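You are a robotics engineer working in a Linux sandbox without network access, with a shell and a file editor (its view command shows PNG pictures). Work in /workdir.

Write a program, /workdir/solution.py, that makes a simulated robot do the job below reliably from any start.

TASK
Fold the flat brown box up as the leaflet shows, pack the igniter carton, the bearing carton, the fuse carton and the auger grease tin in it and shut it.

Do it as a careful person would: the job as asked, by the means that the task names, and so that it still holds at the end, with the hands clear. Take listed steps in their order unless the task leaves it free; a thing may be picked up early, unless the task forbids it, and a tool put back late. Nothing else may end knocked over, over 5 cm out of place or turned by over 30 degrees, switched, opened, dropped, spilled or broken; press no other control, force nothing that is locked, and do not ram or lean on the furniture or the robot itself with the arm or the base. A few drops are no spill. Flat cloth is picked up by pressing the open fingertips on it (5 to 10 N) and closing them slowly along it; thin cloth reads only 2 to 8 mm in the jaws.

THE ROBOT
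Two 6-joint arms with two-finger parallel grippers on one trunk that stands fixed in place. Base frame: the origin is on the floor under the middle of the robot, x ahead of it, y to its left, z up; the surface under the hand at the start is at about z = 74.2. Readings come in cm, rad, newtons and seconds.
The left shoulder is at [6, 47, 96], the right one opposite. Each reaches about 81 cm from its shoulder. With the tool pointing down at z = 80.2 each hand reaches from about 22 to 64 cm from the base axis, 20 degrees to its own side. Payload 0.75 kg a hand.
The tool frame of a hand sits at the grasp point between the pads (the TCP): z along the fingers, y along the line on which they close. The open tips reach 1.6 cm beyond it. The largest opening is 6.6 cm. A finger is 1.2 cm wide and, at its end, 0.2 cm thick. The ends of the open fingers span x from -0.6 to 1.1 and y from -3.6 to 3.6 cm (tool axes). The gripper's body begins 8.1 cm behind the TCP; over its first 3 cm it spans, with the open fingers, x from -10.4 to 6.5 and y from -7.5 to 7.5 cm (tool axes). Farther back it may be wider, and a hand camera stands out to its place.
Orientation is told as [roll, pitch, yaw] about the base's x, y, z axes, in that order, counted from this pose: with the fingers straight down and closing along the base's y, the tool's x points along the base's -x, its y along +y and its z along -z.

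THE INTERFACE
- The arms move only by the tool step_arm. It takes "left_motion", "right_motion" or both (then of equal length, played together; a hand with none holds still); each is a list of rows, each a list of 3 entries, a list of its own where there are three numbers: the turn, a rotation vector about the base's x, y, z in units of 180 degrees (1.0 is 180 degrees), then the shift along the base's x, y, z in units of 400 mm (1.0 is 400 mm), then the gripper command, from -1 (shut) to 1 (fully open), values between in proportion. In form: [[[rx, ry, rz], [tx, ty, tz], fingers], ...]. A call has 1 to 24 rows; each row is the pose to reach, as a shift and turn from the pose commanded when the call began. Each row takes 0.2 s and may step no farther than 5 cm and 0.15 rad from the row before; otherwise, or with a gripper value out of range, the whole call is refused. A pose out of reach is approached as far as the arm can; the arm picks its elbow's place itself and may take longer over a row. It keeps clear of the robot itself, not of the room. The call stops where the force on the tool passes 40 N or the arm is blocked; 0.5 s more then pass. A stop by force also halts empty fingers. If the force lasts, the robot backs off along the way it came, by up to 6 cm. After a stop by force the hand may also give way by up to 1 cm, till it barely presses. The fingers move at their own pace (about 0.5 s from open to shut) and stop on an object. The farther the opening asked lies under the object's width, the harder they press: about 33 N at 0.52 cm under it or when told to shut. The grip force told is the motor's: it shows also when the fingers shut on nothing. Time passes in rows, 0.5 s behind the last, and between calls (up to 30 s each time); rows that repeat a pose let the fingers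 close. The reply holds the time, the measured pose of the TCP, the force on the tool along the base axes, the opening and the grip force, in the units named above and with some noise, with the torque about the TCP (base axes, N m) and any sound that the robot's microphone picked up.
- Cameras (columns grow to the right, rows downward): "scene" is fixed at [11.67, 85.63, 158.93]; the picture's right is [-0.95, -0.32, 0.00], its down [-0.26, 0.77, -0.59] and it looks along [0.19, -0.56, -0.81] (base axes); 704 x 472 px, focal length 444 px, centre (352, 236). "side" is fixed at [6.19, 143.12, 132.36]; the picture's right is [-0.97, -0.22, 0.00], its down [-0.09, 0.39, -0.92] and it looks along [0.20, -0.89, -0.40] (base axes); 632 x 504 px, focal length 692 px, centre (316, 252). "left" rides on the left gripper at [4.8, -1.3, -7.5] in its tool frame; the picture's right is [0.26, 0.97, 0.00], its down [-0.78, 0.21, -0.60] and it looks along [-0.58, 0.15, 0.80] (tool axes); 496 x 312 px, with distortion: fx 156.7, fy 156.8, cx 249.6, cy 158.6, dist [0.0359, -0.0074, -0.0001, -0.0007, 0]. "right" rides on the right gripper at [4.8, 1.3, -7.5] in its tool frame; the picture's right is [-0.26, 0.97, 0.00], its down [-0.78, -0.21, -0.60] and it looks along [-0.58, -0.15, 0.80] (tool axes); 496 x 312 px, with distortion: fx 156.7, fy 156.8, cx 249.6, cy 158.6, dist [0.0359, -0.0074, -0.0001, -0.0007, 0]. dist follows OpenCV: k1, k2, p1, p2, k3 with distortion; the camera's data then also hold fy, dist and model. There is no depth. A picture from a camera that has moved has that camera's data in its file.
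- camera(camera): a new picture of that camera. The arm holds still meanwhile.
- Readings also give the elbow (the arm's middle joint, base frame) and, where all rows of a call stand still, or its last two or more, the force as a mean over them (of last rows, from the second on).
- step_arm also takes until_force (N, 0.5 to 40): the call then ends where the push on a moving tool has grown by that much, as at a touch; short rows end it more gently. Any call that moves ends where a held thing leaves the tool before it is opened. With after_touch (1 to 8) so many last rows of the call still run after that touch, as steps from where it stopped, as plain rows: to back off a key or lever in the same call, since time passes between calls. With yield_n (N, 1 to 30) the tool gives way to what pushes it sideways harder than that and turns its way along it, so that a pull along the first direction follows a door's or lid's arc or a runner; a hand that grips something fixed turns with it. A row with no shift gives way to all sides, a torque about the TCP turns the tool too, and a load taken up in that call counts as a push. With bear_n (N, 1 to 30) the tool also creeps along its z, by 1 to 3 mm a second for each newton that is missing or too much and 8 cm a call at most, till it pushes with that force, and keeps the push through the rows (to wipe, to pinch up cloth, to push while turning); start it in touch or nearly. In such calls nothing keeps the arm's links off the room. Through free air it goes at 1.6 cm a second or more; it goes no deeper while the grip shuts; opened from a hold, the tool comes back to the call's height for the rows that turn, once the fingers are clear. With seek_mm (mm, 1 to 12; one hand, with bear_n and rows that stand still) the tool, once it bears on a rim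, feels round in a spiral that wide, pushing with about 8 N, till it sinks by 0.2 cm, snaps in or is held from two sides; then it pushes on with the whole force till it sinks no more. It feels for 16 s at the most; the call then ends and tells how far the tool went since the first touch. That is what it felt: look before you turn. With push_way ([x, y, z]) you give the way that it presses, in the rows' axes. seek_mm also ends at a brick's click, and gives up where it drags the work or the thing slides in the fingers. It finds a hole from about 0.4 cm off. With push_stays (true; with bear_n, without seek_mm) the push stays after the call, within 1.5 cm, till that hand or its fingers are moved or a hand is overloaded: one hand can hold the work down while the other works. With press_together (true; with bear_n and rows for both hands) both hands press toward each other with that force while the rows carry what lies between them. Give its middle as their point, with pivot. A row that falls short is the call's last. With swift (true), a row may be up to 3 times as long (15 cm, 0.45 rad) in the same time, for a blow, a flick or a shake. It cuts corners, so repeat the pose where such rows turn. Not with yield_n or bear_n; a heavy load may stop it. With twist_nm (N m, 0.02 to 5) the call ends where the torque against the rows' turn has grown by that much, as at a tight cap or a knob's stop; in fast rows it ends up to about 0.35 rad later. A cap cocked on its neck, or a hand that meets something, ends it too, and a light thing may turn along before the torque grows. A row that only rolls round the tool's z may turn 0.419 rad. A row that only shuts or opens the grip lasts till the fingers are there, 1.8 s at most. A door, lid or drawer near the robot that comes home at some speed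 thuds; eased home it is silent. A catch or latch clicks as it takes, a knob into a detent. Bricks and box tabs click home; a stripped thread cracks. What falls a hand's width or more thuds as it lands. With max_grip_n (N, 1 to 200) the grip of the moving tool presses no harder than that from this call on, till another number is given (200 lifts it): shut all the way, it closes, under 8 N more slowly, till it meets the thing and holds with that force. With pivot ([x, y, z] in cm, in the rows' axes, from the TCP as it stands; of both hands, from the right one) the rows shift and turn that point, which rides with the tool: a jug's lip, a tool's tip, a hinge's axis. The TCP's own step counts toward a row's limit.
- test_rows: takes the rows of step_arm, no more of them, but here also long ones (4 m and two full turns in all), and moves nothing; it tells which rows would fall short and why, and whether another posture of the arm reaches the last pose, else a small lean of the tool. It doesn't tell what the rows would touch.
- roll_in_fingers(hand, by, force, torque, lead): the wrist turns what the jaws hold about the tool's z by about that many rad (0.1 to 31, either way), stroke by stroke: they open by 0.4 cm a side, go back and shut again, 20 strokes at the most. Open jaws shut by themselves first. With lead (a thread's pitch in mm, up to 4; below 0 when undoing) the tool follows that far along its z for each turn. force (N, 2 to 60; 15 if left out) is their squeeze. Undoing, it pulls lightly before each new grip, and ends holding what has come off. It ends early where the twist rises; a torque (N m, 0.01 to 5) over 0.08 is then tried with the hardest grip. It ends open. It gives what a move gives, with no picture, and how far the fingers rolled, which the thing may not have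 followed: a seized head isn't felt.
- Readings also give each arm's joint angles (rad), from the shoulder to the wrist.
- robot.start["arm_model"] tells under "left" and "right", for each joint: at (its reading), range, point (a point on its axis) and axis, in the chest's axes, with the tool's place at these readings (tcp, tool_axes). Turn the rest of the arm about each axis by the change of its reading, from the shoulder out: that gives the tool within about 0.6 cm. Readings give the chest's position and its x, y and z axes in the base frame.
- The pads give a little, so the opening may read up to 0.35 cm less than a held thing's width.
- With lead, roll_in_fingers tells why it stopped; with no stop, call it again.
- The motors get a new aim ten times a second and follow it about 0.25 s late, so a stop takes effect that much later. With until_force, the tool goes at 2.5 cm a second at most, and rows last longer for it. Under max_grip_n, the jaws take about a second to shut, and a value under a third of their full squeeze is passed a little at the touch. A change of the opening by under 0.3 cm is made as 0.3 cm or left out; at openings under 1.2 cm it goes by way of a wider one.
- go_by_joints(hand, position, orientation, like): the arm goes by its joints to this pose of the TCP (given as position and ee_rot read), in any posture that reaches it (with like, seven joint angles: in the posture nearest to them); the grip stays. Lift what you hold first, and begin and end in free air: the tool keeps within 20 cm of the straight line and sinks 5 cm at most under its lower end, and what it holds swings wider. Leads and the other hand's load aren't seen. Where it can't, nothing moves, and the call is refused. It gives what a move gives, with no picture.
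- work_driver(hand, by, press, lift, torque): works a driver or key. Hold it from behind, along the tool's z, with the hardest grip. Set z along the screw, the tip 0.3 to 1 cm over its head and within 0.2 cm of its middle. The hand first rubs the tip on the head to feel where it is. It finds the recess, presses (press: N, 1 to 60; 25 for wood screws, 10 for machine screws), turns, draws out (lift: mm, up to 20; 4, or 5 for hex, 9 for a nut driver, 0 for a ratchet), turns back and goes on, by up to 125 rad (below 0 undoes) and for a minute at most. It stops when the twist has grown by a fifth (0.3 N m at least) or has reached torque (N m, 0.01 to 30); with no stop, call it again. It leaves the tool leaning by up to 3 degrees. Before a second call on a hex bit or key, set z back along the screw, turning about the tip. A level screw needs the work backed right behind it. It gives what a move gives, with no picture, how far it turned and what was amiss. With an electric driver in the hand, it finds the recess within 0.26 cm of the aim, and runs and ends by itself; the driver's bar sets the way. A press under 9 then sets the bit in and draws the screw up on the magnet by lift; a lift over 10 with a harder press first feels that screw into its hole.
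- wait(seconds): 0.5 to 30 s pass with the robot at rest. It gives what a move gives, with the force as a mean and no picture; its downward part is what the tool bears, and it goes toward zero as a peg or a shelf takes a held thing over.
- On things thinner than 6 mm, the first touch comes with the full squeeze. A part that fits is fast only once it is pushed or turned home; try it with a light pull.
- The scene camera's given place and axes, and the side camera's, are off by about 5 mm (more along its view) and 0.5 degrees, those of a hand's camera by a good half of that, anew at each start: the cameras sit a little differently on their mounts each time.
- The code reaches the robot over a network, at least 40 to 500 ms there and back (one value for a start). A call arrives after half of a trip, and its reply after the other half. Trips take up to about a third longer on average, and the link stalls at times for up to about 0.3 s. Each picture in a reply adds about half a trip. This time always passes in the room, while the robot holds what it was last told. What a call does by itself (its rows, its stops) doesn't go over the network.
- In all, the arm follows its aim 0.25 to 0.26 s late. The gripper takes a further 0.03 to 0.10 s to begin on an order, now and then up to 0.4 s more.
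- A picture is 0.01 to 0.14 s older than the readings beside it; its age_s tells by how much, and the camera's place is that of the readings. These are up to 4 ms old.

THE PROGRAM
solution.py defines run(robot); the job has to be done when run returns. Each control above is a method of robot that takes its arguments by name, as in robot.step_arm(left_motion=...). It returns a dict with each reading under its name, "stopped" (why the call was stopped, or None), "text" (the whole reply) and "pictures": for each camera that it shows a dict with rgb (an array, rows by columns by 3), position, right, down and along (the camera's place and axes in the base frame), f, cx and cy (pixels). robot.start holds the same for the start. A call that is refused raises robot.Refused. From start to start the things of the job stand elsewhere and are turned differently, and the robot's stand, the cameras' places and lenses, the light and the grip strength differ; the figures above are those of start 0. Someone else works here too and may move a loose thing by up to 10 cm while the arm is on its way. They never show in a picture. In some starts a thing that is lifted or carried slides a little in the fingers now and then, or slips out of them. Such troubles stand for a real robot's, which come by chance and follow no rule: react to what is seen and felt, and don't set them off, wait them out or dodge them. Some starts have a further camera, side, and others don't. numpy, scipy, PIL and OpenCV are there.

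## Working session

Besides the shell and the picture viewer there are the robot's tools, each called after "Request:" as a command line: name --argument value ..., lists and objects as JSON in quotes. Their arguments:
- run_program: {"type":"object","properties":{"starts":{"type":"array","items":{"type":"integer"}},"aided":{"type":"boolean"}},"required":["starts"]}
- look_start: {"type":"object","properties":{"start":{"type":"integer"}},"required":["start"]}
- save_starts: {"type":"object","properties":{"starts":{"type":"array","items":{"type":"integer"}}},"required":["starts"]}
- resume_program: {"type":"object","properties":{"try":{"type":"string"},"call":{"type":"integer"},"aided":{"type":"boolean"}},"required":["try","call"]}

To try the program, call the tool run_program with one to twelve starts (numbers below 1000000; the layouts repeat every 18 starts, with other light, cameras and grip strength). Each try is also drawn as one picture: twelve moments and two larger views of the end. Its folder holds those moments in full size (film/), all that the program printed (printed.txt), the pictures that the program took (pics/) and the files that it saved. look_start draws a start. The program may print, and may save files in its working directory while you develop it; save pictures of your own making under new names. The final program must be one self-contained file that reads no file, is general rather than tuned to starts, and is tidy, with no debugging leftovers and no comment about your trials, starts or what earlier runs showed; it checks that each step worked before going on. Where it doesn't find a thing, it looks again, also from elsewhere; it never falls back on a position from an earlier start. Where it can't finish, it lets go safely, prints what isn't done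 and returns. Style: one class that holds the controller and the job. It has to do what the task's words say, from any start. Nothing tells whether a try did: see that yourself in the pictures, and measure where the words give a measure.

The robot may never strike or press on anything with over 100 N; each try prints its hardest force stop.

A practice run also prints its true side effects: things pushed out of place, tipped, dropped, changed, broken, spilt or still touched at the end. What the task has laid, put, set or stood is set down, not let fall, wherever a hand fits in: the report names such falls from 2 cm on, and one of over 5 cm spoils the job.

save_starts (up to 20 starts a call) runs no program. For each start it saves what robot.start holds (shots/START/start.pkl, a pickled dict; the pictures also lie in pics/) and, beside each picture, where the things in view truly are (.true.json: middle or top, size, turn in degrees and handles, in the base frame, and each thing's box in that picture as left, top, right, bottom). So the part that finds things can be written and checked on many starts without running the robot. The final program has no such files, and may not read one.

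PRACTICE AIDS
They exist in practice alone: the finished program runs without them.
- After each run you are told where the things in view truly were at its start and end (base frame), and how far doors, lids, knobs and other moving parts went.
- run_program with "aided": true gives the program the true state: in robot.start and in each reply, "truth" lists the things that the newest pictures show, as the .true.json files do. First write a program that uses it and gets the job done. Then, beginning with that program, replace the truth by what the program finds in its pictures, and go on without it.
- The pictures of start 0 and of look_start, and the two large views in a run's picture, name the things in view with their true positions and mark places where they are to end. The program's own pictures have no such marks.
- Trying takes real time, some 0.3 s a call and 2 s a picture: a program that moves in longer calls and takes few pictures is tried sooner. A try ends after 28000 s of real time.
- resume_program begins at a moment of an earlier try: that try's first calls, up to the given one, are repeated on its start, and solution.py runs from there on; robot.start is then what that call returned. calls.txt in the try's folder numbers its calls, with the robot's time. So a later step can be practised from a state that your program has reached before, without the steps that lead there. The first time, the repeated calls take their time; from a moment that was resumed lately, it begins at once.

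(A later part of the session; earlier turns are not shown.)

```bash
cd /workdir && cat src/3_goods.py src/4_sides.py
```

```text
class Part:
    # ---------------------------------------------------------------- looking about
    def aloft(self, x, y, height, yaw, lean_y=0, lean_x=0):
        """A waypoint for open fingertips, in the base frame."""
        R = tool(yaw, lean_y, lean_x)
        return SimpleNamespace(p=vec(x, y, TABLE + height) - 1.6 * R[:, 2], R=R, touch=1.6 * Z, grip=OPEN, push=np.zeros(3), q=None)

    def survey(self):
        """Find the blank, the goods and the table's top, and measure the arms' errors."""
        views = []
        for name, picture in self.robot.start['pictures'].items():
            self.balance(name, picture)
            views.append(self.new_view(name, picture))
        for left, right in (((33, 24, 25, 0, 0, 5), (33, -18, 25, 0, 0, 5)), ((37, 30, 23, -90, -10), (38, -32, 23, 90)),
                            ((36, 20, 22, 60, -20, 5), (38, -13, 22, 90, 12)), ((30, 22, 22, -40, 10, 10), (33, -4, 21, -30, 30, 5))):
            self.travel(self.aloft(*left), self.aloft(*right))
            views += self.views(*HANDS)
        if not self.find_blank(views):
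            raise Trouble('the flat box is not to be seen')
        self.map_table(views)
        for name in GOODS:
            self.goods[name] = self.find_good(views, name, (42, -15), 36)

    def look(self, *hands, tune=False, glance=False):
        """Fit the box's state to new pictures, taken with the named hands high over it."""
        for u, v, height in ((0, 0, 22), (4, 4, 26), (-4, -2, 24)):
            places = {'left': (self.box[0] + u, self.box[1] + 15 + v, height, 0, -15),
                      'right': (self.box[0] + u - 1, min(self.box[1] - 12 - v, -3), height, 0, 20)}
            raised = 15 < self.angle('back') and self.angle('back') + self.angle('lid') < 150
            if raised:
                places['left'] = (self.box[0] + u, self.box[1] + 32 - v, height + 6, 0, -25)
            if hands:
                self.travel(**{hand: self.aloft(min(places[hand][0], 41), *places[hand][1:]) for hand in hands}, height=22 if raised else 9)
            if self.fit(self.views(*('scene', *HANDS) * glance), tune):
                return
            glance = False
        raise Trouble('the box does not look as it should')

    def calibrate(self):
        """Measure the arms' errors on the flat blank, in postures like those of the work."""
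        views = []
        for left, right in (((33, 26, 12, -90, -30), (33, -8, 12, 90, 28)), ((39, 20, 13, 90, -12), (40, -8, 11, 0, 30, 10)),
                            ((33, 30, 14, 0, -25), (32, -1, 13, -90, 10)), ((35, 20, 12, -60, -50), (34, -6, 12, 20, 50)),
                            ((34, 34, 15, 150, 5, 15), (35, -6, 16, 150, 5, 15))):
            self.travel(self.aloft(*left), self.aloft(*right))
            views += self.views(*HANDS)
        self.fit(views, tune=True)

    # ---------------------------------------------------------------- handling the goods
    def footprint(self, name, pose):
        length, width = GOODS[name][:2]
        corners = [vec(*cs(a)) * length / 2 for a in range(0, 360, 30)] if name == TIN else np.array(
            mirrored([(length / 2, -width / 2), (length / 2, width / 2)]))
        return pose[:2] + corners @ rot(Z, pose[2])[:2, :2].T

    def gap_between(self, a, b):
        def rim(corners):
            return np.vstack([np.linspace(p, q, 5) for p, q in zip(corners, np.roll(corners, 1, 0))])
        return -max(self.inside(a, rim(b)).max(), self.inside(b, rim(a)).max())

    def hand_points(self, way, width):
        """Points on the outside of a hand's fingers, rail and cameras."""
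        points = [(x * (0.6 + 0.32 * s), y * (width / 2 + out * (0.2 + 0.36 * s)), s)
                  for s in (0, 1, 2, 3, 4, 5, 7) for x in (-1, 0, 1) for y in (-1, 1) for out in (0, 1)]
        points += [(x, y, 9.3) for x in (-3, 3) for y in (-7.5, 0, 7.5)]
        points += [(x, y, s) for x, s in ((6.5, 8.5), (-7, 9.7), (-11.5, 11), (-11.5, 15)) for y in (-2.5, 2.5)]
        return way.p + (np.array(points) * (1, 1, -1) + 1.6 * Z) @ way.R.T

    def has_room(self, way, width, name):
        """Whether a hand there is clear of the robot's stand, the leaflet, the box and the other goods."""
        points = self.hand_points(way, width)
        height = points[:, 2] - TABLE
        if np.any((points[:, 0] < 19.5) & (points[:, 0] * 2 < 50 - height) & (height > 3) & (height < 11)):
            return False
        if np.any(self.inside(self.leaflet, points) > 0.33 * height - 1) or height[84:].min() < 3:
            return False
        for other, pose in self.goods.items():
            if other != name and pose is not None and self.inside(self.footprint(other, pose), points[height < 2.5]).max() > -0.35:
                return False
        edges = self.shape(self.box)[0]
        edges = edges[edges[:, 2] > TABLE + 2]
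        return not np.any((np.linalg.norm(edges[:, None, :2] - points[:, :2], axis=2) < 0.6) & (edges[:, None, 2] > points[:, 2] - 0.5))

    def hold_on(self, pose, rise, twist, lean, tilt=0):
        """The hand's pose about a thing that lies at pose, rise over the table."""
        R = rot(Z, pose[2] + twist) @ tool(0, tilt, lean)
        p = vec(*pose[:2], TABLE + rise + 0.55 + 0.6 * abs(cs(lean)[1]) + 0.8 * cs(lean)[0] + abs(tilt) / 40) - 0.8 * R[:, 2]
        return SimpleNamespace(p=p, R=R, touch=1.6 * Z, grip=None, push=np.zeros(3), q=None)

    def holds(self, hand, name, pose, rise, slack, leans=(0, 12, -12, 22, -22, 32, -32, 40, -40), tilt=0):
        """Ways for a hand to hold a thing that lies at pose: twist, lean, tilt and joint angles, the best first."""
        length, width = GOODS[name][:2]
        arm = self.arms[hand]
        for lean in leans:
            found = []
            for twist in range(0, 360, 20 if name == TIN else 90 if length == width else 180):
                way = self.hold_on(pose, rise, twist, lean, tilt)
                if np.hypot(*(way.p - 20 * way.R[:, 2] - arm.points[1])[:2]) > 55.5:
                    continue
                q = self.joints_for(arm, way.p, way.R)
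                if q is not None and abs(q[5]) < 2.8 and q[4] > 0.3 and self.has_room(way, min(OPEN, width + slack), name):
                    found.append((abs(q[5]) + 2 * abs(q[3]), twist, lean, tilt, q))
            yield from (hold[1:] for hold in sorted(found, key=lambda hold: hold[0]))

    def takes(self, hand, name):
        """The holds on a thing where it lies; with the jaws aslant only if there is no other way."""
        pose = self.goods[name]
        for tilts in ((0,), (12, -12), (20, -20)):
            found = [hold for tilt in tilts for hold in self.holds(hand, name, pose, self.rise_at(pose), 2, tilt=tilt)]
            if found:
                return found
        return []

    def plan_transfer(self, hand, name, targets, rise):
        """Holds at the thing and at the first of targets that it can be brought to, or None."""
        takes = self.takes(hand, name)
        leans = list(dict.fromkeys(take[1] for take in takes))
        for target in targets if takes else ():
            for twist, lean, _, q in self.holds(hand, name, target, rise, 0.9, leans):
                take = min((take for take in takes if take[1] == lean), key=lambda take: abs(take[3][5] - q[5]))
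                return SimpleNamespace(hand=hand, take=take[:3], slot=self.in_box(target), place=(rise, twist, lean))

    def in_box(self, pose):
        return np.r_[self.axes[:2, :2].T @ (pose[:2] - self.box[:2]), pose[2] - self.box[2]]

    def in_room(self, slot):
        return self.box[:3] + np.r_[self.axes[:2, :2] @ slot[:2], slot[2]]

    def rise_at(self, pose):
        u, v, _ = self.in_box(pose)
        return CARD if abs(u) < 10 and abs(v) < 9 else 0.

    def search_goods(self, near=(30, -24)):
        """Look for the things that have been lost from sight, from one place after another."""
        places = ((30, -24, 90, -15), (42, -16, 90, -15), (30, -8, 0, 0, -15), (30, -32, 0, 0, -15),
                  (30, 0, 0, 15, -15), (42, -16, -90, 15), (38, -8, 90, 20), (38, -34, 90, -5))
        for x, y, *turned in sorted(places, key=lambda place: np.hypot(place[0] - near[0], place[1] - near[1])):
            lost = [name for name, pose in self.goods.items() if pose is None]
            if not lost:
                return
            self.travel(right=self.aloft(x, y, 24, *turned))
            views = self.views('right')
            self.goods.update({name: self.find_good(views, name, (42, -12), 38) for name in lost})
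        for name, pose in self.goods.items():
            if pose is None:
                raise Trouble(f'the {name} is not to be seen')

    def transfer(self, name, choose, height):
        """Pick a thing up and set it down where choose(name) plans to, passing height over the table."""
        width = GOODS[name][1]
        for back in (8.5, 8.5, 12, 6.5, 10):
            self.search_goods()
            if self.angle('front') > 83 and self.is_packed(name):
                return
            plan, before = choose(name), self.goods[name]
            hand = plan.hand
            take = self.hold_on(before, 0, *plan.take)
            take.p = take.p - back * take.R[:, 2]
            self.travel(**{hand: self.raised(take, 0, OPEN)}, height=height, max_grip_n=GOODS_GRIP)
            now = self.goods[name] = self.find_good(self.views(hand), name, before, 17, self.rise_at(before))
            if now is None:
                continue
            turned = 0 if name == TIN else (now[2] - before[2] + 45) % 90 - 45
            if np.linalg.norm(now[:2] - before[:2]) < 1.2 and abs(turned) < 8:
                break
        else:
            raise Trouble(f'the {name} cannot be got hold of')
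        take = self.hold_on(np.r_[now[:2], before[2] + turned], self.rise_at(now), *plan.take)
        self.move(**{hand: self.raised(take, 2.6, min(OPEN, width + 2))}, free=[hand])
        self.move(**{hand: take}, step=1.5, free=[hand])
        self.move(**{hand: self.raised(take, 0, 0)}, dwell=7)
        self.goods[name], self.carrying = None, True

        def place(rise=0., grip=None):
            return self.raised(self.hold_on(self.in_room(plan.slot), *plan.place), rise, grip)

        try:
            if abs(self.arms[hand].width - width) > 0.6:
                raise Trouble(f'the {name} is not between the fingers')
            if plan.place[0]:
                self.approach(lambda: {hand: place()}, gaps=(5.6, 1.2), height=height)
            else:
                self.travel(**{hand: place(1.2)}, height=height)
            self.move(**{hand: place(-0.1)}, step=0.5)
        except Trouble:
            if abs(self.arms[hand].width - width) < 0.6:
                self.travel(**{hand: take}, height=height)
            raise
        finally:
            self.carrying = False
        self.move(**{hand: place(0, min(OPEN, width + 0.9))}, dwell=3)
        self.move(**{hand: place(4)}, step=1.5)
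        self.move(**{hand: [place(7), place(9, OPEN)]}, free=[hand])
        self.goods[name] = self.find_good(self.views(hand), name, self.in_room(plan.slot), 12, plan.place[0])

    def in_the_way(self, name, pose):
        return self.footprint(name, pose)[:, 1].max() > self.free_line or np.hypot(pose[0] - 6, pose[1] + 47) > 55

    def free_places(self, name, places):
        for gap in (2.4, 1.0):
            for place in places:
                corners = self.footprint(name, place)
                if self.inside(self.table, corners).min() > 0.8 and self.inside(self.leaflet, corners).max() < -3 and all(
                        self.gap_between(corners, self.footprint(other, pose)) > gap
                        for other, pose in self.goods.items() if other != name and pose is not None):
                    yield place

    def plan_parking(self, name):
        """Plan to set a thing aside; out of the right hand's reach, the left turns it and brings it nearer."""
        yaws = (0, 90) if GOODS[name][0] > GOODS[name][1] else (0,)
        places = [vec(x, y, yaw) for x in range(27, 57) for y in np.arange(-40, -19., 1.) for yaw in yaws]
        places = [p for p in places if not self.in_the_way(name, p + 0.7 * Y)]
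        places.sort(key=lambda p: p[0] - (GOODS[name][0] > 10) * 4 * (p[2] == 0) + 0.6 * abs(p[1] + 23))
        plan = self.plan_transfer('right', name, self.free_places(name, places), 0)
        if plan is None and not self.takes('right', name):
            places = [vec(x, y, 55) for x in range(28, 46, 2) for y in range(-4, 10, 2)]
            edges = self.shape(self.box)[0]
            places = [p for p in sorted(places, key=lambda p: p[0] + p[1]) if self.inside(self.footprint(name, p), edges[::3]).max() < -0.7]
            plan = self.plan_transfer('left', name, self.free_places(name, places), 0)
        if plan is None:
            raise Trouble(f'the {name} cannot be set aside')
        return plan

    def clear_the_table(self):
        """Set aside whatever lies where the box will be folded."""
        for _ in range(10):
            self.search_goods()
            names = sorted((name for name in GOODS if self.in_the_way(name, self.goods[name])), key=lambda name: self.goods[name][1])
            if not names:
                return
            try:
                self.transfer(names[0], self.plan_parking, 4.5)
            except Trouble:
                self.back_off()
            if self.arms['left'].grip and self.here('left').p[2] < TABLE + 16:
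                self.travel(left=self.aloft(33, 24, 20, 0))
        raise Trouble('the table could not be cleared')

    def is_packed(self, name):
        pose = self.goods[name]
        return pose is not None and np.all(np.abs(self.footprint(name, self.in_box(pose))) < (10.1, 9.1))

    def plan_packing(self, name):
        slots = [SLOTS[name] + vec(du, dv, 0) for du in (0, -0.5, 0.5, -1, 1) for dv in (0, -0.5, 0.5)]
        for hand in ('right', 'left'):
            plan = self.plan_transfer(hand, name, map(self.in_room, slots), CARD)
            if plan is not None:
                return plan
        raise Trouble(f'there is no way to put the {name} in')

    def pack(self):
        """Put the things in one by one, then look for all of them afresh."""
        for _ in range(3):
            for name in GOODS:
                self.attempt(f'packing the {name}', lambda: self.transfer(name, self.plan_packing, 6.8), lambda: self.is_packed(name), 4)
            self.goods = dict.fromkeys(GOODS)
            self.search_goods(self.box[:2])
            if all(map(self.is_packed, GOODS)):
                return
        raise Trouble('not all the things are in the box')

    def back_off(self):
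        """Let go and lift both hands clear, each leaning away from the other."""
        steps = (lambda hand: self.here(hand, 0.3 * Z, min(OPEN, self.arms[hand].width + 1.5)),
                 lambda hand: self.here(hand, -6 * self.here(hand).R[:, 2] + 2 * Z + (Y if hand == 'left' else -Y)))
        for step in steps:
            for hand in HANDS:
                with suppress(Trouble):
                    self.move(**{hand: step(hand)}, dwell=3)
class Part:
    # ---------------------------------------------------------------- shifting the box
    def station(self, x, y, clearance, stiff=0.4, box=None):
        """A place near x and y that keeps the box off the leaflet; stiff tells how much it matters to stay as far out as x."""
        points = self.shape(np.r_[0, 0, 0, (self.box if box is None else box)[3:]])[0]
        points = points[(points[:, 0] > 9) & (points[:, 2] < TABLE + 1)][::3]

        def cost(place):
            crowding = clearance + self.inside(self.leaflet, points @ rot(Z, place[2]).T + place).max()
            return 3 * max(0, crowding) + stiff * max(0, x + 0.1 * abs(place[2]) - place[0]) + np.abs(place - (x, y, 0)) @ (0.3, 0.2, 0.06)

        return min((vec(x + dx, y + dy, yaw) for dx in np.arange(-4, 1.3, 0.25) for dy in range(-4, 5, 2) for yaw in range(-6, 13, 2)), key=cost)

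    def reaches(self, hand, way):
        return self.joints_for(self.arms[hand], way.p, way.R) is not None

    def drag(self, place):
        """Slide the flat blank under the fingertips; the right hand joins in where it can reach."""
        def point(v):
            return vec(np.clip(31 - self.box[0] + v * cs(self.box[2])[1], 0, 8), v, CARD)

        def finger(hand, at, push):
            return self.spot(at, tool(0) if hand == 'left' else tool(90, 25), grip=0, push=-push * Z)

        for patience in np.linspace(1, 2.5, 8):
            gap = place - self.box[:3]
            if np.all(np.abs(gap) < patience * vec(0.7, 1.5, 3)):
                return
            both = self.reaches('right', finger('right', point(-12) - Z, 0))
            points = {'left': point(19), 'right': point(-12)} if both else {'left': point(4)}
            self.approach(lambda: {hand: finger(hand, at, 0) for hand, at in points.items()}, gaps=(3, 0.7), max_grip_n=200)
            gap = place - self.box[:3]
            self.bear(**{hand: finger(hand, at, 11) for hand, at in points.items()})
            points, start = {hand: self.tip(hand) for hand in points}, self.box[:3].copy()
            self.box[:3] += np.r_[1.05 * gap[:2] + 0.3 * unit(gap[:2] + 1e-6), both * (gap[2] + np.clip(gap[2], -2, 2))]
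            self.move(**{hand: finger(hand, at, 11) for hand, at in points.items()}, step=2)
            self.move(**{hand: finger(hand, at + 4 * Z, 0) for hand, at in points.items()})
            self.box[:3], self.doubt[:3] = (place if both else np.r_[place[:2], start[2] / 2]), 1 + np.abs(gap) / 5 + (0, 0, 8 * (not both))
            self.look(*HANDS, tune=True)
        raise Trouble('the flat box does not slide into place')

    def carry(self, hand, hold, place):
        """Slide the box to a place by a wall, at the waypoint hold(grip)."""
        for _ in range(3):
            if np.all(np.abs(place - self.box[:3]) < (0.45, 1.2, 2.5)):
                return
            self.approach(lambda: {hand: hold(4.5)}, gaps=(4, 0), height=7, max_grip_n=200)
            self.move(**{hand: hold(0)}, dwell=3)
            self.box[:3] = place
            self.move(**{hand: hold(0)}, step=2)
            self.move(**{hand: hold(4.5)}, dwell=2)
            self.move(**{hand: self.raised(hold(4.5), 4)})
            self.look(*HANDS)

    def far_wall(self, grip):
        """The left hand's hold on the far side wall, leaning in and away from what stands beyond."""
        return self.spot((9.45, 2, 2.6), tool(90, -22, 16), grip=grip)

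    # ---------------------------------------------------------------- the sides
    def break_side(self, end, slant):
        """Lift a flat side: both hands pinch from its edge to the floor, tilt, take a deeper hold in turn and bend it."""
        m = 1 if end == 'far' else -1
        pivots = {'left': vec(m * 9.1, 6, CARD), 'right': vec(m * 9.1, -6, CARD)}
        leans = {'left': ([0], [0]), 'right': ([9, 42], [25, 17 if m > 0 else 25])}

        def pinch(hands, tilt, width=None, rise=0., grip=None):
            push = np.interp(tilt, [9, 24, 42], [19, 14, 12]) * (rise == 0)
            return {hand: self.spot(pivots[hand] + rise * Z, tool(90, np.interp(tilt, *leans[hand]), m * tilt), -m * X,
                                    width or self.arms[hand].width, grip, -push * Z) for hand in hands}

        def shut(hands, force):
            self.bear(**pinch(hands, slant, OPEN))
            pivots.update({hand: self.tip(hand) for hand in hands})
            self.move(**pinch(hands, slant, 6.0, grip=4.1), max_grip_n=force, dwell=5)

        def let_go(hand, tilt):
            self.move(**pinch([hand], tilt, rise=0.1), dwell=0)
            self.move(**pinch([hand], tilt, OPEN, 0.1, OPEN), dwell=2)

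        def check(least):
            if max(self.arms[hand].width for hand in HANDS) < least:
                raise Trouble(f'the {end} side slipped from the fingers')

        if m < 0:
            self.carry('left', self.far_wall, self.stations['near'])
        self.approach(lambda: pinch(HANDS, slant, OPEN, grip=OPEN))
        self.expect(end + ' side', 15, 15)
        shut(HANDS, 9)
        check(5.2)
        self.move(**pinch(HANDS, 5), swing=0.04)
        for hand in sorted(HANDS, key=lambda hand: self.arms[hand].width):
            check(5.0)
            self.move(**pinch([hand], 5, OPEN, grip=OPEN), dwell=2)
            shut([hand], 11 if hand == 'left' else 13)
        for tilt in (9, 24):
            check(4.3)
            self.move(**pinch(HANDS, tilt), swing=0.05)
            pivots.update({hand: vec(m * (15.0 - self.arms[hand].width - 0.3), pivots[hand][1], self.tip(hand)[2]) for hand in HANDS})
        let_go('left', 24)
        leans['left'] = [0], [-12]
        self.move(**pinch(['left'], 22, OPEN))
        self.move(**pinch(['right'], 42), swing=0.05)
        let_go('right', 42)
        self.move(*([pinch([hand], 0, OPEN, rise)[hand] for rise in (0.3, 8)] for hand in HANDS))
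        self.look(*HANDS)

    def sweep_side(self, end):
        """With the floor held down, bend a side far enough over for it to spring back upright."""
        m, name = 1 if end == 'far' else -1, end + ' side'

        def hold():
            return self.spot((0, 5, CARD), tool(-90, -35), grip=0, push=-15 * Z)

        def finger(u, height, push=(0, 0, 0)):
            return self.spot((m * u, -4.5, height), tool(90, 28, m * np.interp(u, [10, 15], [0, 2])), m * X, OPEN, OPEN, push)

        def beside():
            c, s = cs(self.angle(name))
            return finger(11.35 + 4.93 * c, max(0.2, 4.93 * s - 1.8))

        def bend(angle, push=0):
            (c, s), r, drop = cs(angle), np.interp(angle, [80, 120], [4.93, 4.0]), np.interp(angle, [80, 120], [1.6, 0])
            return finger(10.15 + r * c + 0.15 * s, max(0.2 + 0.05 * push, 0.15 + r * s - 0.15 * c - drop),
                          (-m * push * (s if angle > 90 else 1), 0, push * min(c, 0)))

        def short():
            u, _, height = self.tip('right')
            return self.overbend - np.degrees(np.arctan2(height - 0.15, m * u - 10.15))

        self.approach(lambda: {'left': hold(), 'right': beside()}, max_grip_n=200)
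        self.bear(left=hold())
        self.move(right=beside(), dwell=2)
        start, top = self.angle(name), 150
        self.expect(name, 70, 25)
        self.move(right=bend(start, 6), step=0.5)
        self.move(right=[bend(angle, 6) for angle in np.linspace(start, top, int(top - start) // 6 + 2)[1:]], step=0.7)
        for _ in range(2 if m > 0 else 1):
            if short() > (1.5 if m > 0 else 3):
                top = min(top + (1.5 if m > 0 else 1.1) * short(), 172)
                self.move(right=bend(top, 6), step=0.5)
        self.move(right=self.anchored('right', bend(top, 11)), dwell=0)
        for _ in range(4):
            self.call('wait', seconds=2)
            if short() < -3:
                break
        self.move(right=[bend(135), bend(115), finger(13, 7)])
        self.move(left=self.here('left', 3 * Z))
        self.expect(name, 85, 10)
        ears = end + ' front ear', end + ' back ear'
        for ear in ears:
            self.expect(ear, -15, 14)
        self.look(*HANDS)
        for ear in ears:
            self.expect(ear, min(map(self.angle, ears)), 6)
        if self.angle(name) > 65:
            self.overbend += np.clip((87.5 - self.angle(name)) / 0.7, -8, 8)

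    def fold_side(self, end):
        name, slants, self.overbend = end + ' side', [-3, -1.5, -4.5, -2, -3.5, -2.5], 147

        def step():
            self.sweep_side(end) if self.angle(name) > 17 else self.break_side(end, slants.pop())

        self.attempt(f'folding the {name}', step, lambda: self.angle(name) > 82, len(slants))
```

```bash
cd /workdir && cat src/5_front.py src/6_lid.py src/9_tail.py
```

```text
class Part:
    # ---------------------------------------------------------------- the ears and the front wall
    def hold_floor(self, hand, v, R, push=15):
        def hold():
            return {hand: self.spot((0, v, CARD), R, grip=0, push=-push * Z)}

        self.approach(hold, gaps=(3, 0.7), height=7, max_grip_n=200)
        self.bear(**hold())

    def bend_ear(self, name):
        """Walk an ear round with the outer finger, then squeeze it toward its side wall with the inner one."""
        m, e = 1 if 'far' in name else -1, 1 if 'back' in name else -1
        hand, top = ('left', 163) if e > 0 else ('right', 158)

        def finger(angle, which, width=None, gap=0., height=0.8, push=0, reach=4.3):
            c, s = cs(angle)
            out, tilt = vec(m * c, e * s, 0), np.interp(angle, [0, 40], [10, 0])
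            point = vec(m * 10.2, e * 9.35, height + tilt / 9) + reach * vec(-m * s, e * c, 0) + (0.55 * abs(s) + 0.15 + gap) * out
            if width is None:
                width = 10.3 - m * point[0] + np.interp(angle, [45, 70, 100, 140], [0.3, 1.4, 1.4, 0])
            return self.spot(point, tool(-90 * e, -24 * e, m * tilt), which * m * X, width, width, -push * out)

        start, before = np.clip(self.angle(name) - (3 if m > 0 else 10), -90, -10 if m > 0 else -25), self.box[:3].copy()
        self.approach(lambda: {hand: finger(start, 1, 6, 1.6)}, gaps=(4.5, 0), height=7)
        self.expect(name, 60, 40)
        self.move(**{hand: [finger(angle, 1, np.interp(angle, [30, 80], [6, 4]), push=4) for angle in np.linspace(start, 100, 11)]
                     + [finger(70, 1, 3), finger(50, 1, 3, 0.5), finger(40, 1, 3, 2, reach=6.6)]}, step=1.5)
        self.move(**{hand: [finger(40, -1, 3, 2, reach=6.6), finger(40, -1, 3, 0.6)]
                     + [finger(angle, -1, push=3) for angle in np.linspace(50, 125, 7)]}, step=1.5)
        self.move(**{hand: [finger(angle, -1) for angle in np.linspace(133, top, 4)]}, step=1.5, dwell=5)
        reached = m * self.tip(hand)[0] > 7.5
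        self.move(**{hand: [finger(angle, -1) for angle in (150, 135, 120, 100)]
                     + [finger(80, -1, 5.6, 1, height) for height in (0.8, 7)]}, step=1.5)
        self.expect(name, 83, 30)
        self.look(hand)
        if not reached or np.any(np.abs(self.box[:3] - before) > (1, 1, 4)):
            self.expect(name, 20, 45)
            raise Trouble(f'the box gave way to the {name}')

    def fold_ears(self, which, y):
        names = [f'{end} {which} ear' for end in ('far', 'near')]
        holder = ('left', 4, tool(-90, -32)) if which == 'front' else ('right', -2, tool(0, 25))

        def bend_both():
            self.carry(*(('left', self.far_wall) if which == 'front' else ('right', self.front_wall)), self.station(35.7, y, 1.5, 2))
            self.hold_floor(*holder)
            for name in names:
                if self.angle(name) < 60:
                    self.bend_ear(name)
                    if self.angle(name) > 60:
                        self.expect(name, 85, 0)
            self.move(**{holder[0]: self.here(holder[0], 7 * Z)}, free=holder[:1])

        self.attempt(f'folding the {which} ears', bend_both, lambda: min(map(self.angle, names)) > 60, 4)

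    def front_slope(self):
        return self.angle('front') + (self.angle('rim') + self.angle('inner')) / 2

    def lift_front(self):
        """Tilt the blank by a side wall, get a finger under the front panels and bend them up."""
        def wall(grip, tilt=0, push=0):
            return self.spot((10.35, -1, 2.8 + 36.4 * np.tan(np.radians(tilt))), tool(90, -25 - tilt), grip=grip, push=-push * Z)

        def finger(angle, push=0, gap=0):
            (c, s), lean = cs(angle), np.interp(angle, [12, 60], [35, 20])
            point = (5.5, -9.15 - 10.4 * c + 2 * cs(lean + 3)[1] - gap, 0.15 + 10.4 * s - 2 * cs(lean + 3)[0])
            return self.spot(point, tool(0, lean), -Y, 5, 5, push * vec(0, s, c))

        self.approach(lambda: {'left': wall(3.5), 'right': finger(10, gap=3.5)}, gaps=(4, 0))
        self.move(wall(0), max_grip_n=25, dwell=4)
        self.move(wall(0, 3.5))
        self.move(right=finger(10), step=1)
        self.move(wall(0, 0, 12))
        self.move(right=[finger(angle, 4) for angle in np.linspace(10, 75, 10)[1:]], step=2)
        self.move(right=[finger(angle) for angle in (60, 45, 30)] + [finger(25, gap=4)], step=2)
        self.move(wall(3), dwell=3)
        self.move(self.here('left', 5 * Z))
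        for name, angle, doubt in (('front', 30, 12), ('rim', 0, 3), ('inner', 0, 4)):
            self.expect(name, angle, doubt)
        self.look(*HANDS)

    def roll_front(self):
        """Push the front wall upright, and with one finger behind it roll its inner wall over with the other."""
        fresh = self.angle('rim') + self.angle('inner') < 50

        def low(angle, gap=0):
            c, s = cs(angle)
            return self.spot((0, -9.45 - 10 * c - gap, 10 * s - 1.65), tool(0, 28), Y, 1.5, 1.5, (0, 4 * (gap == 0), 0))

        def roll(angle, grip=None):
            (c, s), (c2, s2) = cs(angle), cs(min(0.7 * angle, 90))
            lean = min(28 if fresh else 10, np.interp(angle, [90, 115, 135, 160], [28, 24, 13, 0]))
            r = np.interp(angle, [90, 125, 160, 180], [3.6, 4.1, 4.1, 3.8])
            v, height = -9.15 + 0.68 * s2 + r * s - 0.15 * c, 5.05 + 0.68 * c2 + r * c + 0.15 * s
            width = np.interp(angle, [0, 40, 70], [1.5, 0.8, 0.1]) + (v + 9.3) / cs(lean)[0]
            push = np.interp(angle, [0, 30, 110, 140, 170, 180], [3, 5, 7, 10, 10, 4]) * (vec(0, c, -s) if angle < 90 else -Z)
            return self.spot((0, v, height), tool(0, lean), Y, width, width if grip is None else grip, push)

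        def behind(v, height, width=OPEN):
            return self.spot((0, v, height), tool(0, 10), -Y, width, width, (0, 5 * (v > -10), 0))

        if fresh:
            self.approach(lambda: {'right': low(self.front_slope(), 3)}, gaps=(4, 0), height=11)
            self.move(right=[low(angle) for angle in np.linspace(self.front_slope(), 85, 6)] + [roll(0)], step=1.5)
            self.move(right=[roll(angle) for angle in range(10, 91, 10)], step=1)
        else:
            self.approach(lambda: {'right': behind(-15, 2.8)}, gaps=(5, 0), height=11)
            self.move(right=[behind(-11.3, 2.8), behind(-9.5, 4.3), behind(-9.5, 4.3, 4.7)], step=1)
        for name, angle, doubt in (('front', 60, 20), ('rim', 50, 20), ('inner', 65, 25)):
            self.expect(name, angle, doubt)
        for first, last in ((100, 130), (140, 150), (160, 160), (170, 170), (180, 180)):
            self.move(right=[roll(angle) for angle in range(first, last + 1, 10)], step=1)

    def click_tabs(self):
        """Squeeze the double wall shut, then stroke down it with a light grip, so that its tabs drop into their slots."""
        def jaws(height, grip=None, push=0):
            return self.spot((0, -8.8, height), tool(0), grip=grip, push=-push * Z)

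        def finger(height, push=0):
            return self.spot((0, -8.45, height), tool(-60), grip=0, push=-push * Z)

        if self.arms['right'].grip > 3:
            self.approach(lambda: {'right': jaws(1.6, 4)}, gaps=(5, 0), height=8)
        for squeeze in (8, 6, 11):
            self.move(right=self.here('right', grip=0), max_grip_n=200, dwell=3)
            if self.arms['right'].width > 1.5:
                raise Trouble('the inner wall is caught')
            self.move(right=self.here('right'), max_grip_n=squeeze, dwell=2)
            self.move(right=changed(self.here('right', (0.4 - self.tip('right')[2]) * Z), push=-10 * Z), step=0.3, dwell=3)
            self.move(right=self.here('right', 0.3 * Z, 2.6), dwell=2)
            if self.clicks > 1:
                return
            self.move(right=jaws(6.8), max_grip_n=200, free=['right'])
            self.move(right=finger(6.5), free=['right'])
            self.bear(right=finger(5.3, 20))
            self.move(right=finger(6.8))
            if self.clicks > 1:
                return
            self.move(right=[jaws(6.8, 4), jaws(1.6)], free=['right'])

    def close_front(self):
        self.hold_floor('left', 4, tool(90, -32), 18)
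        if self.angle('front') < 83:
            self.roll_front()
        self.click_tabs()
        for name, angle in (('front', 90), ('rim', 80), ('inner', 100)):
            self.expect(name, angle, 4 if self.clicks > 1 else 20)
        self.back_off()
        self.look(*HANDS)

    def fold_front(self):
        self.attempt('lifting the front wall', self.lift_front, lambda: self.front_slope() > 20)
        self.attempt('rolling the front wall over', self.close_front, lambda: self.angle('front') > 83 and self.clicks > 0, 4)
        for name, angle in (('front', 90), ('rim', 82), ('inner', 98), ('far side', 90), ('near side', 90),
                            ('far front ear', 90), ('near front ear', 90)):
            self.expect(name, angle, 0)

    def front_wall(self, grip, height=2.5, tilt=0, push=0):
        """The right hand's hold on the finished front wall, by which it may tip the box toward itself."""
        c, s = cs(tilt)
        return self.spot((0, -9.3 + 0.5 * c - height * s, 0.5 * s + height * c), tool(0, 1 + tilt), grip=grip, push=-push * Z)
class Part:
    # ---------------------------------------------------------------- the back wall and the lid
    def lid_frame(self, back=None, lid=None):
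        """The middle of the lid's hinge, the way along the lid and the way out of its inner face."""
        if back is None:
            back, lid = self.angle('back'), self.angle('lid')
        return vec(0, 9.15, CARD / 2) + 4.94 * vec(0, *cs(back)), vec(0, *cs(back + lid)), vec(0, *cs(back + lid + 90))

    def raise_lid(self):
        """Tip the box by its front wall, get a finger under the lid's end and swing lid and back wall up."""
        def finger(back, lid, gap=0, drop=2.5):
            hinge, along, _ = self.lid_frame(back, lid)
            lean = np.interp(back + lid, [10, 60, 120], [35, 25, 15])
            c, s = cs(lean + 3)
            return self.spot(hinge + 21.3 * along + vec(0, gap - drop * s, -drop * c), tool(0, -lean), Y, OPEN, OPEN)

        start = max(4, self.angle('back') + 0.8 * self.angle('lid'))
        if start < 10:
            self.approach(lambda: {'right': self.front_wall(3, 1), 'left': finger(4, 4, 5)}, gaps=(5.5, 2, 0), height=7, max_grip_n=200)
            self.move(right=self.front_wall(0, 1), dwell=3)
            self.move(right=[self.front_wall(0, 1, tilt, 6) for tilt in (10, 16)], dwell=3)
            self.move(left=finger(4, 4), step=1)
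            self.move(right=self.front_wall(0, 1, 0, 6))
            self.move(right=self.front_wall(3, 1), dwell=2)
            self.move(right=self.front_wall(3, 7))
            for name in ('back', 'lid', 'flap'):
                self.expect(name, 3, 5)
        else:
            self.approach(lambda: {'left': finger(start, 0, 4)}, gaps=(4, 0), height=22)
        self.hold_floor('right', -2, tool(0, 25))
        self.move(left=[finger(angle / 1.64, angle / 2.05) for angle in np.linspace(start, 107, 12)], step=2, dwell=8)
        self.move(left=[finger(*angles) for angles in ((85, 15), (70, 12), (55, 10), (42, 8))]
                  + [finger(42, 8, 2), finger(42, 8, 2, -4)], step=2)
        self.move(right=self.here('right', 7 * Z), free=['right'])
        for name, angle, doubt in (('back', 35, 12), ('lid', 8, 10), ('flap', 0, 5)):
            self.expect(name, angle, doubt)
        self.look(*HANDS)

    def bend_wing(self, end):
        """Take a wing loosely between the jaws and turn it over its crease."""
        m, name = 1 if end == 'far' else -1, end + ' wing'

        def jaws(angle, grip=None, back=0):
            (hinge, along, inward), (c, s) = self.lid_frame(), cs(angle)
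            across = m * c * X + s * inward
            slant = cs(np.interp(angle, [0, 60], [13, 22]))
            pointing = -slant[0] * along - slant[1] * across
            return self.grasp(hinge + m * 9.67 * X + 13 * along + 1.9 * across - back * pointing, pointing, m * s * X - c * inward, grip)

        start = self.angle(name)
        self.approach(lambda: {'left': jaws(start, OPEN, 6)}, gaps=(0,), height=22)
        self.expect(name, 40, 30)
        self.move(left=jaws(start, OPEN), free=['left'])
        self.move(left=jaws(start, 0.45), dwell=3)
        self.move(left=[jaws(angle) for angle in np.linspace(start, 118, 9)[1:]], dwell=6)
        self.move(left=[jaws(angle) for angle in np.linspace(118, 65, 6)[1:]])
        self.move(left=jaws(65, 3), dwell=2)
        self.move(left=jaws(65, 3, 10), free=['left'])
        self.expect(name, 58, 15)
        self.watch_lid()

    def press_wing(self, end):
        """Push a wing over with one finger and squeeze it flat on the lid, so that it springs back square."""
        m, name = 1 if end == 'far' else -1, end + ' wing'

        def jaws(out, height, width, roll=0, back=0):
            (hinge, along, inward), (c, s) = self.lid_frame(), cs(roll)
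            closing = c * inward + m * s * X
            point = hinge + (13.3 + back) * along + m * (9.67 + out + 1.15 * c) * X + (height - 1.15 * s) * inward
            return self.grasp(point - width / 2 * closing, -along, -closing, width)

        path = [(-0.9, 2.8, 4.6, 0), (-1.1, 2.9, 4.4, 28), (-2.3, 2.1, 2.5, 12), (-3, 1, 1.15, 0), (-3.1, 0.15, 0, 0)]
        self.approach(lambda: {'left': jaws(3, 2.55, 4.6, 0, 9)}, gaps=(0,), height=22)
        self.expect(name, 75, 25)
        self.move(left=jaws(3, 2.55, 4.6), free=['left'])
        for place in path:
            self.move(left=jaws(*place), step=0.5, dwell=1 if place[2] else 8)
        self.move(left=[jaws(*place) for place in path[-2::-1]] + [jaws(1.5, 2.8, 4.6)], step=1)
        self.move(left=jaws(1.5, 2.8, 4.6, 0, 9), free=['left'])
        self.expect(name, 92, 15)
        self.watch_lid()

    def bend_flap(self):
        """Pinch the lid's flap and turn it over its crease, with the lid giving way a little."""
        def jaws(angle, grip=None, back=0):
            share = np.interp(angle, [50, 113], [1, 0.6])
            (hinge, along, inward), (c, s) = self.lid_frame(share * self.angle('back'), share * self.angle('lid')), cs(angle)
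            across = c * along + s * inward
            return self.grasp(hinge + 17.31 * along + (1.7 + back) * across, -across, s * along - c * inward, grip)

        self.hold_box(vec(35, 2, -13))
        start = self.angle('flap')
        self.approach(lambda: {'left': jaws(start, OPEN, 6)}, gaps=(0,), height=24)
        self.expect('flap', 40, 30)
        self.move(left=jaws(start, OPEN), free=['left'])
        self.move(left=jaws(start, 0), dwell=3)
        self.move(left=[jaws(angle) for angle in np.linspace(start, 113, 10)[1:]], dwell=6)
        self.move(left=[jaws(angle) for angle in np.linspace(113, 65, 6)[1:]])
        self.move(left=jaws(65, 3), dwell=2)
        self.move(left=jaws(65, 3, 6), free=['left'])
        self.expect('flap', 56, 15)
        self.watch_lid()

    def watch_lid(self):
        for name in ('back', 'lid'):
            self.expect(name, self.angle(name), 6)
        self.look('left')

    def hold_box(self, place):
        """Have the box stand at a place, held down by the right hand."""
        if not self.arms['right'].push.any() or np.any(np.abs(place - self.box[:3]) > (1.5, 3, 5)):
            self.carry('right', self.front_wall, place)
            self.hold_floor('right', 3, tool(0, 20), 21)

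    def fold_wing(self, end, place):
        name = end + ' wing'

        def step():
            self.hold_box(place)
            self.press_wing(end) if self.angle(name) > 45 else self.bend_wing(end)

        self.attempt(f'folding the {name}', step, lambda: self.angle(name) > 87, 6)

    def lid_up(self):
        self.attempt('raising the back wall', self.raise_lid, lambda: self.angle('back') > 22)

    def wings(self):
        self.fold_wing('far', vec(37.5, 2, 11))
        self.fold_wing('near', vec(35, 2, -13))
        self.attempt('bending the flap', self.bend_flap, lambda: self.angle('flap') > 42)
        self.carry('right', self.front_wall, vec(34, -5, -3))

    # ---------------------------------------------------------------- shutting
    def shut_lid(self):
        """The left hand swings the lid over and then backs the box up; the right tucks the flap in and presses the lid home."""
        def rim(push=0, v=-8.55, height=5.25):
            return self.spot((0, v, height), tool(0, 42), grip=0, push=-push * Z)

        def pusher(back, lid, gap=0, push=0, shift=0):
            hinge, along, inward = self.lid_frame(back, lid)
            point = hinge + np.interp(back + lid, [90, 140], [14, 8]) * along - (0.6 + gap) * inward + shift * Y
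            return self.waypoint(point, tool(-90, -np.interp(back + lid, [45, 120], [55, 50])), 0, push * inward)

        def backing(gap, height):
            return self.waypoint((0, 9.9 + gap, height), tool(-90, -30), OPEN)

        def corner(lid, flap, slack=0, back=0):
            (hinge, along, inward), (c, s) = self.lid_frame(90, lid), cs(flap)
            on_lid = hinge + 14.71 * along - 0.15 * inward
            on_flap = hinge + 17.31 * along + 2.85 * (c * along + s * inward) + 0.15 * (s * along - c * inward)
            closing = unit(on_lid - on_flap)
            on_flap, pointing = on_flap - slack * closing, np.cross(closing, X)
            return self.grasp((on_lid + on_flap) / 2 - back * pointing, pointing, closing, np.linalg.norm(on_lid - on_flap))

        def on_top(lid, slope, width=3.4, push=0):
            (hinge, along, inward), (c, s) = self.lid_frame(90, lid), cs(slope)
            closing = -c * along - s * inward
            return self.grasp(hinge + 14.71 * along - 0.15 * inward - width / 2 * closing, np.cross(closing, X), closing, width, push * inward)

        back, lid = self.angle('back'), self.angle('lid')
        self.approach(lambda: {'right': rim(), 'left': pusher(back, lid, 1, shift=8)}, gaps=(2, 0.5), height=22, max_grip_n=200)
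        self.bear(right=rim(15))
        for name, angle, doubt in (('back', 60, 25), ('lid', 30, 25)):
            self.expect(name, angle, doubt)
        path = [(back, lid)] + [p for p in ((35, 10), (50, 12), (70, 12), (88, 14), (90, 25), (90, 32), (90, 42), (90, 52)) if sum(p) > back + lid]
        self.move(left=[pusher(*angles) for angles in path], step=2)
        self.move(right=[rim(), rim(0, -14.5, 8), rim(0, -17.5, 12)], free=['right'])
        self.move(left=[pusher(90, angle, push=2) for angle in (60, 66)], step=1)
        for name, angle, doubt in (('back', 88, 4), ('lid', 66, 8)):
            self.expect(name, angle, doubt)
        self.look()
        self.move(right=[corner(66, 55, 1.5, 7), corner(66, 55, 1.5, 3)], free=['right'])
        self.move(right=corner(70, 55, 1.3), step=1)
        self.move(left=[pusher(90, 66, 2), backing(2.5, 8), backing(1.5, 3)], free=['left'])
        self.move(left=backing(-0.1, 3), step=0.5)
        self.move(right=[corner(70, flap) for flap in (55, 70, 85, 97, 110)], step=0.6)
        self.move(right=corner(79, 110), step=0.5)
        self.move(right=[on_top(80, 45), on_top(82, 30), on_top(84, 12), on_top(85, 3, 1.5)], step=0.6)
        self.move(right=on_top(92, 0, 1.5, 8), step=0.5, dwell=4)
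        self.move(self.here('left', vec(0, 4, 8)), self.here('right', vec(0, -2, 8)), step=1, free=HANDS)
        for name, angle, doubt in (('back', 88, 8), ('lid', 93, 15), ('flap', 85, 15)):
            self.expect(name, angle, doubt)
        self.call('wait', seconds=5)
        self.look(*HANDS)

    def is_shut(self):
        return self.angle('back') > 80 and self.angle('back') + self.angle('lid') > 174
class Part:
    # ---------------------------------------------------------------- the job
    def attempt(self, what, step, done, tries=3):
        """Repeat a step till it is seen to be done."""
        for _ in range(tries):
            if done():
                return
            try:
                step()
            except Trouble as trouble:
                self.recover(trouble)
        if not done():
            raise Trouble(f'{what} did not succeed')

    def recover(self, trouble):
        self.back_off()
        self.look(*HANDS)

    def prepare(self):
        self.survey()
        standing = np.where(np.equal(STATE, 'far side'), 90., 0)
        self.stations = {'far': self.station(32.5, 7.3, 4), 'near': self.station(39.7, 5, 0.5, 8, standing)}
        self.free_line = min(-19, self.stations['near'][1] - 22.5)

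    def far_side(self):
        self.drag(self.stations['far'])
        self.calibrate()
        self.fold_side('far')

    def near_side(self):
        self.fold_side('near')

    def front_ears(self):
        self.fold_ears('front', 7)

    def back_ears(self):
        self.fold_ears('back', 1)

    def shut(self):
        self.attempt('shutting the lid', self.shut_lid, self.is_shut, 4)

    def run(self):
        stages = [('finding the things', self.prepare), ('making room on the table', self.clear_the_table),
                  ('the far side', self.far_side), ('the near side', self.near_side), ('the front ears', self.front_ears),
                  ('the front wall', self.fold_front), ('the back ears', self.back_ears), ('the back wall', self.lid_up),
                  ("the lid's wings and flap", self.wings), ('packing', self.pack), ('shutting the lid', self.shut)]
        while stages:
            try:
                stages[0][1]()
            except (Trouble, self.robot.Refused) as trouble:
                self.back_off()
                print(f"Stopped: {trouble}. Not done: {', '.join(what for what, _ in stages)}.")
                return
            stages.pop(0)
        print('The box is folded, packed and shut.')
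```

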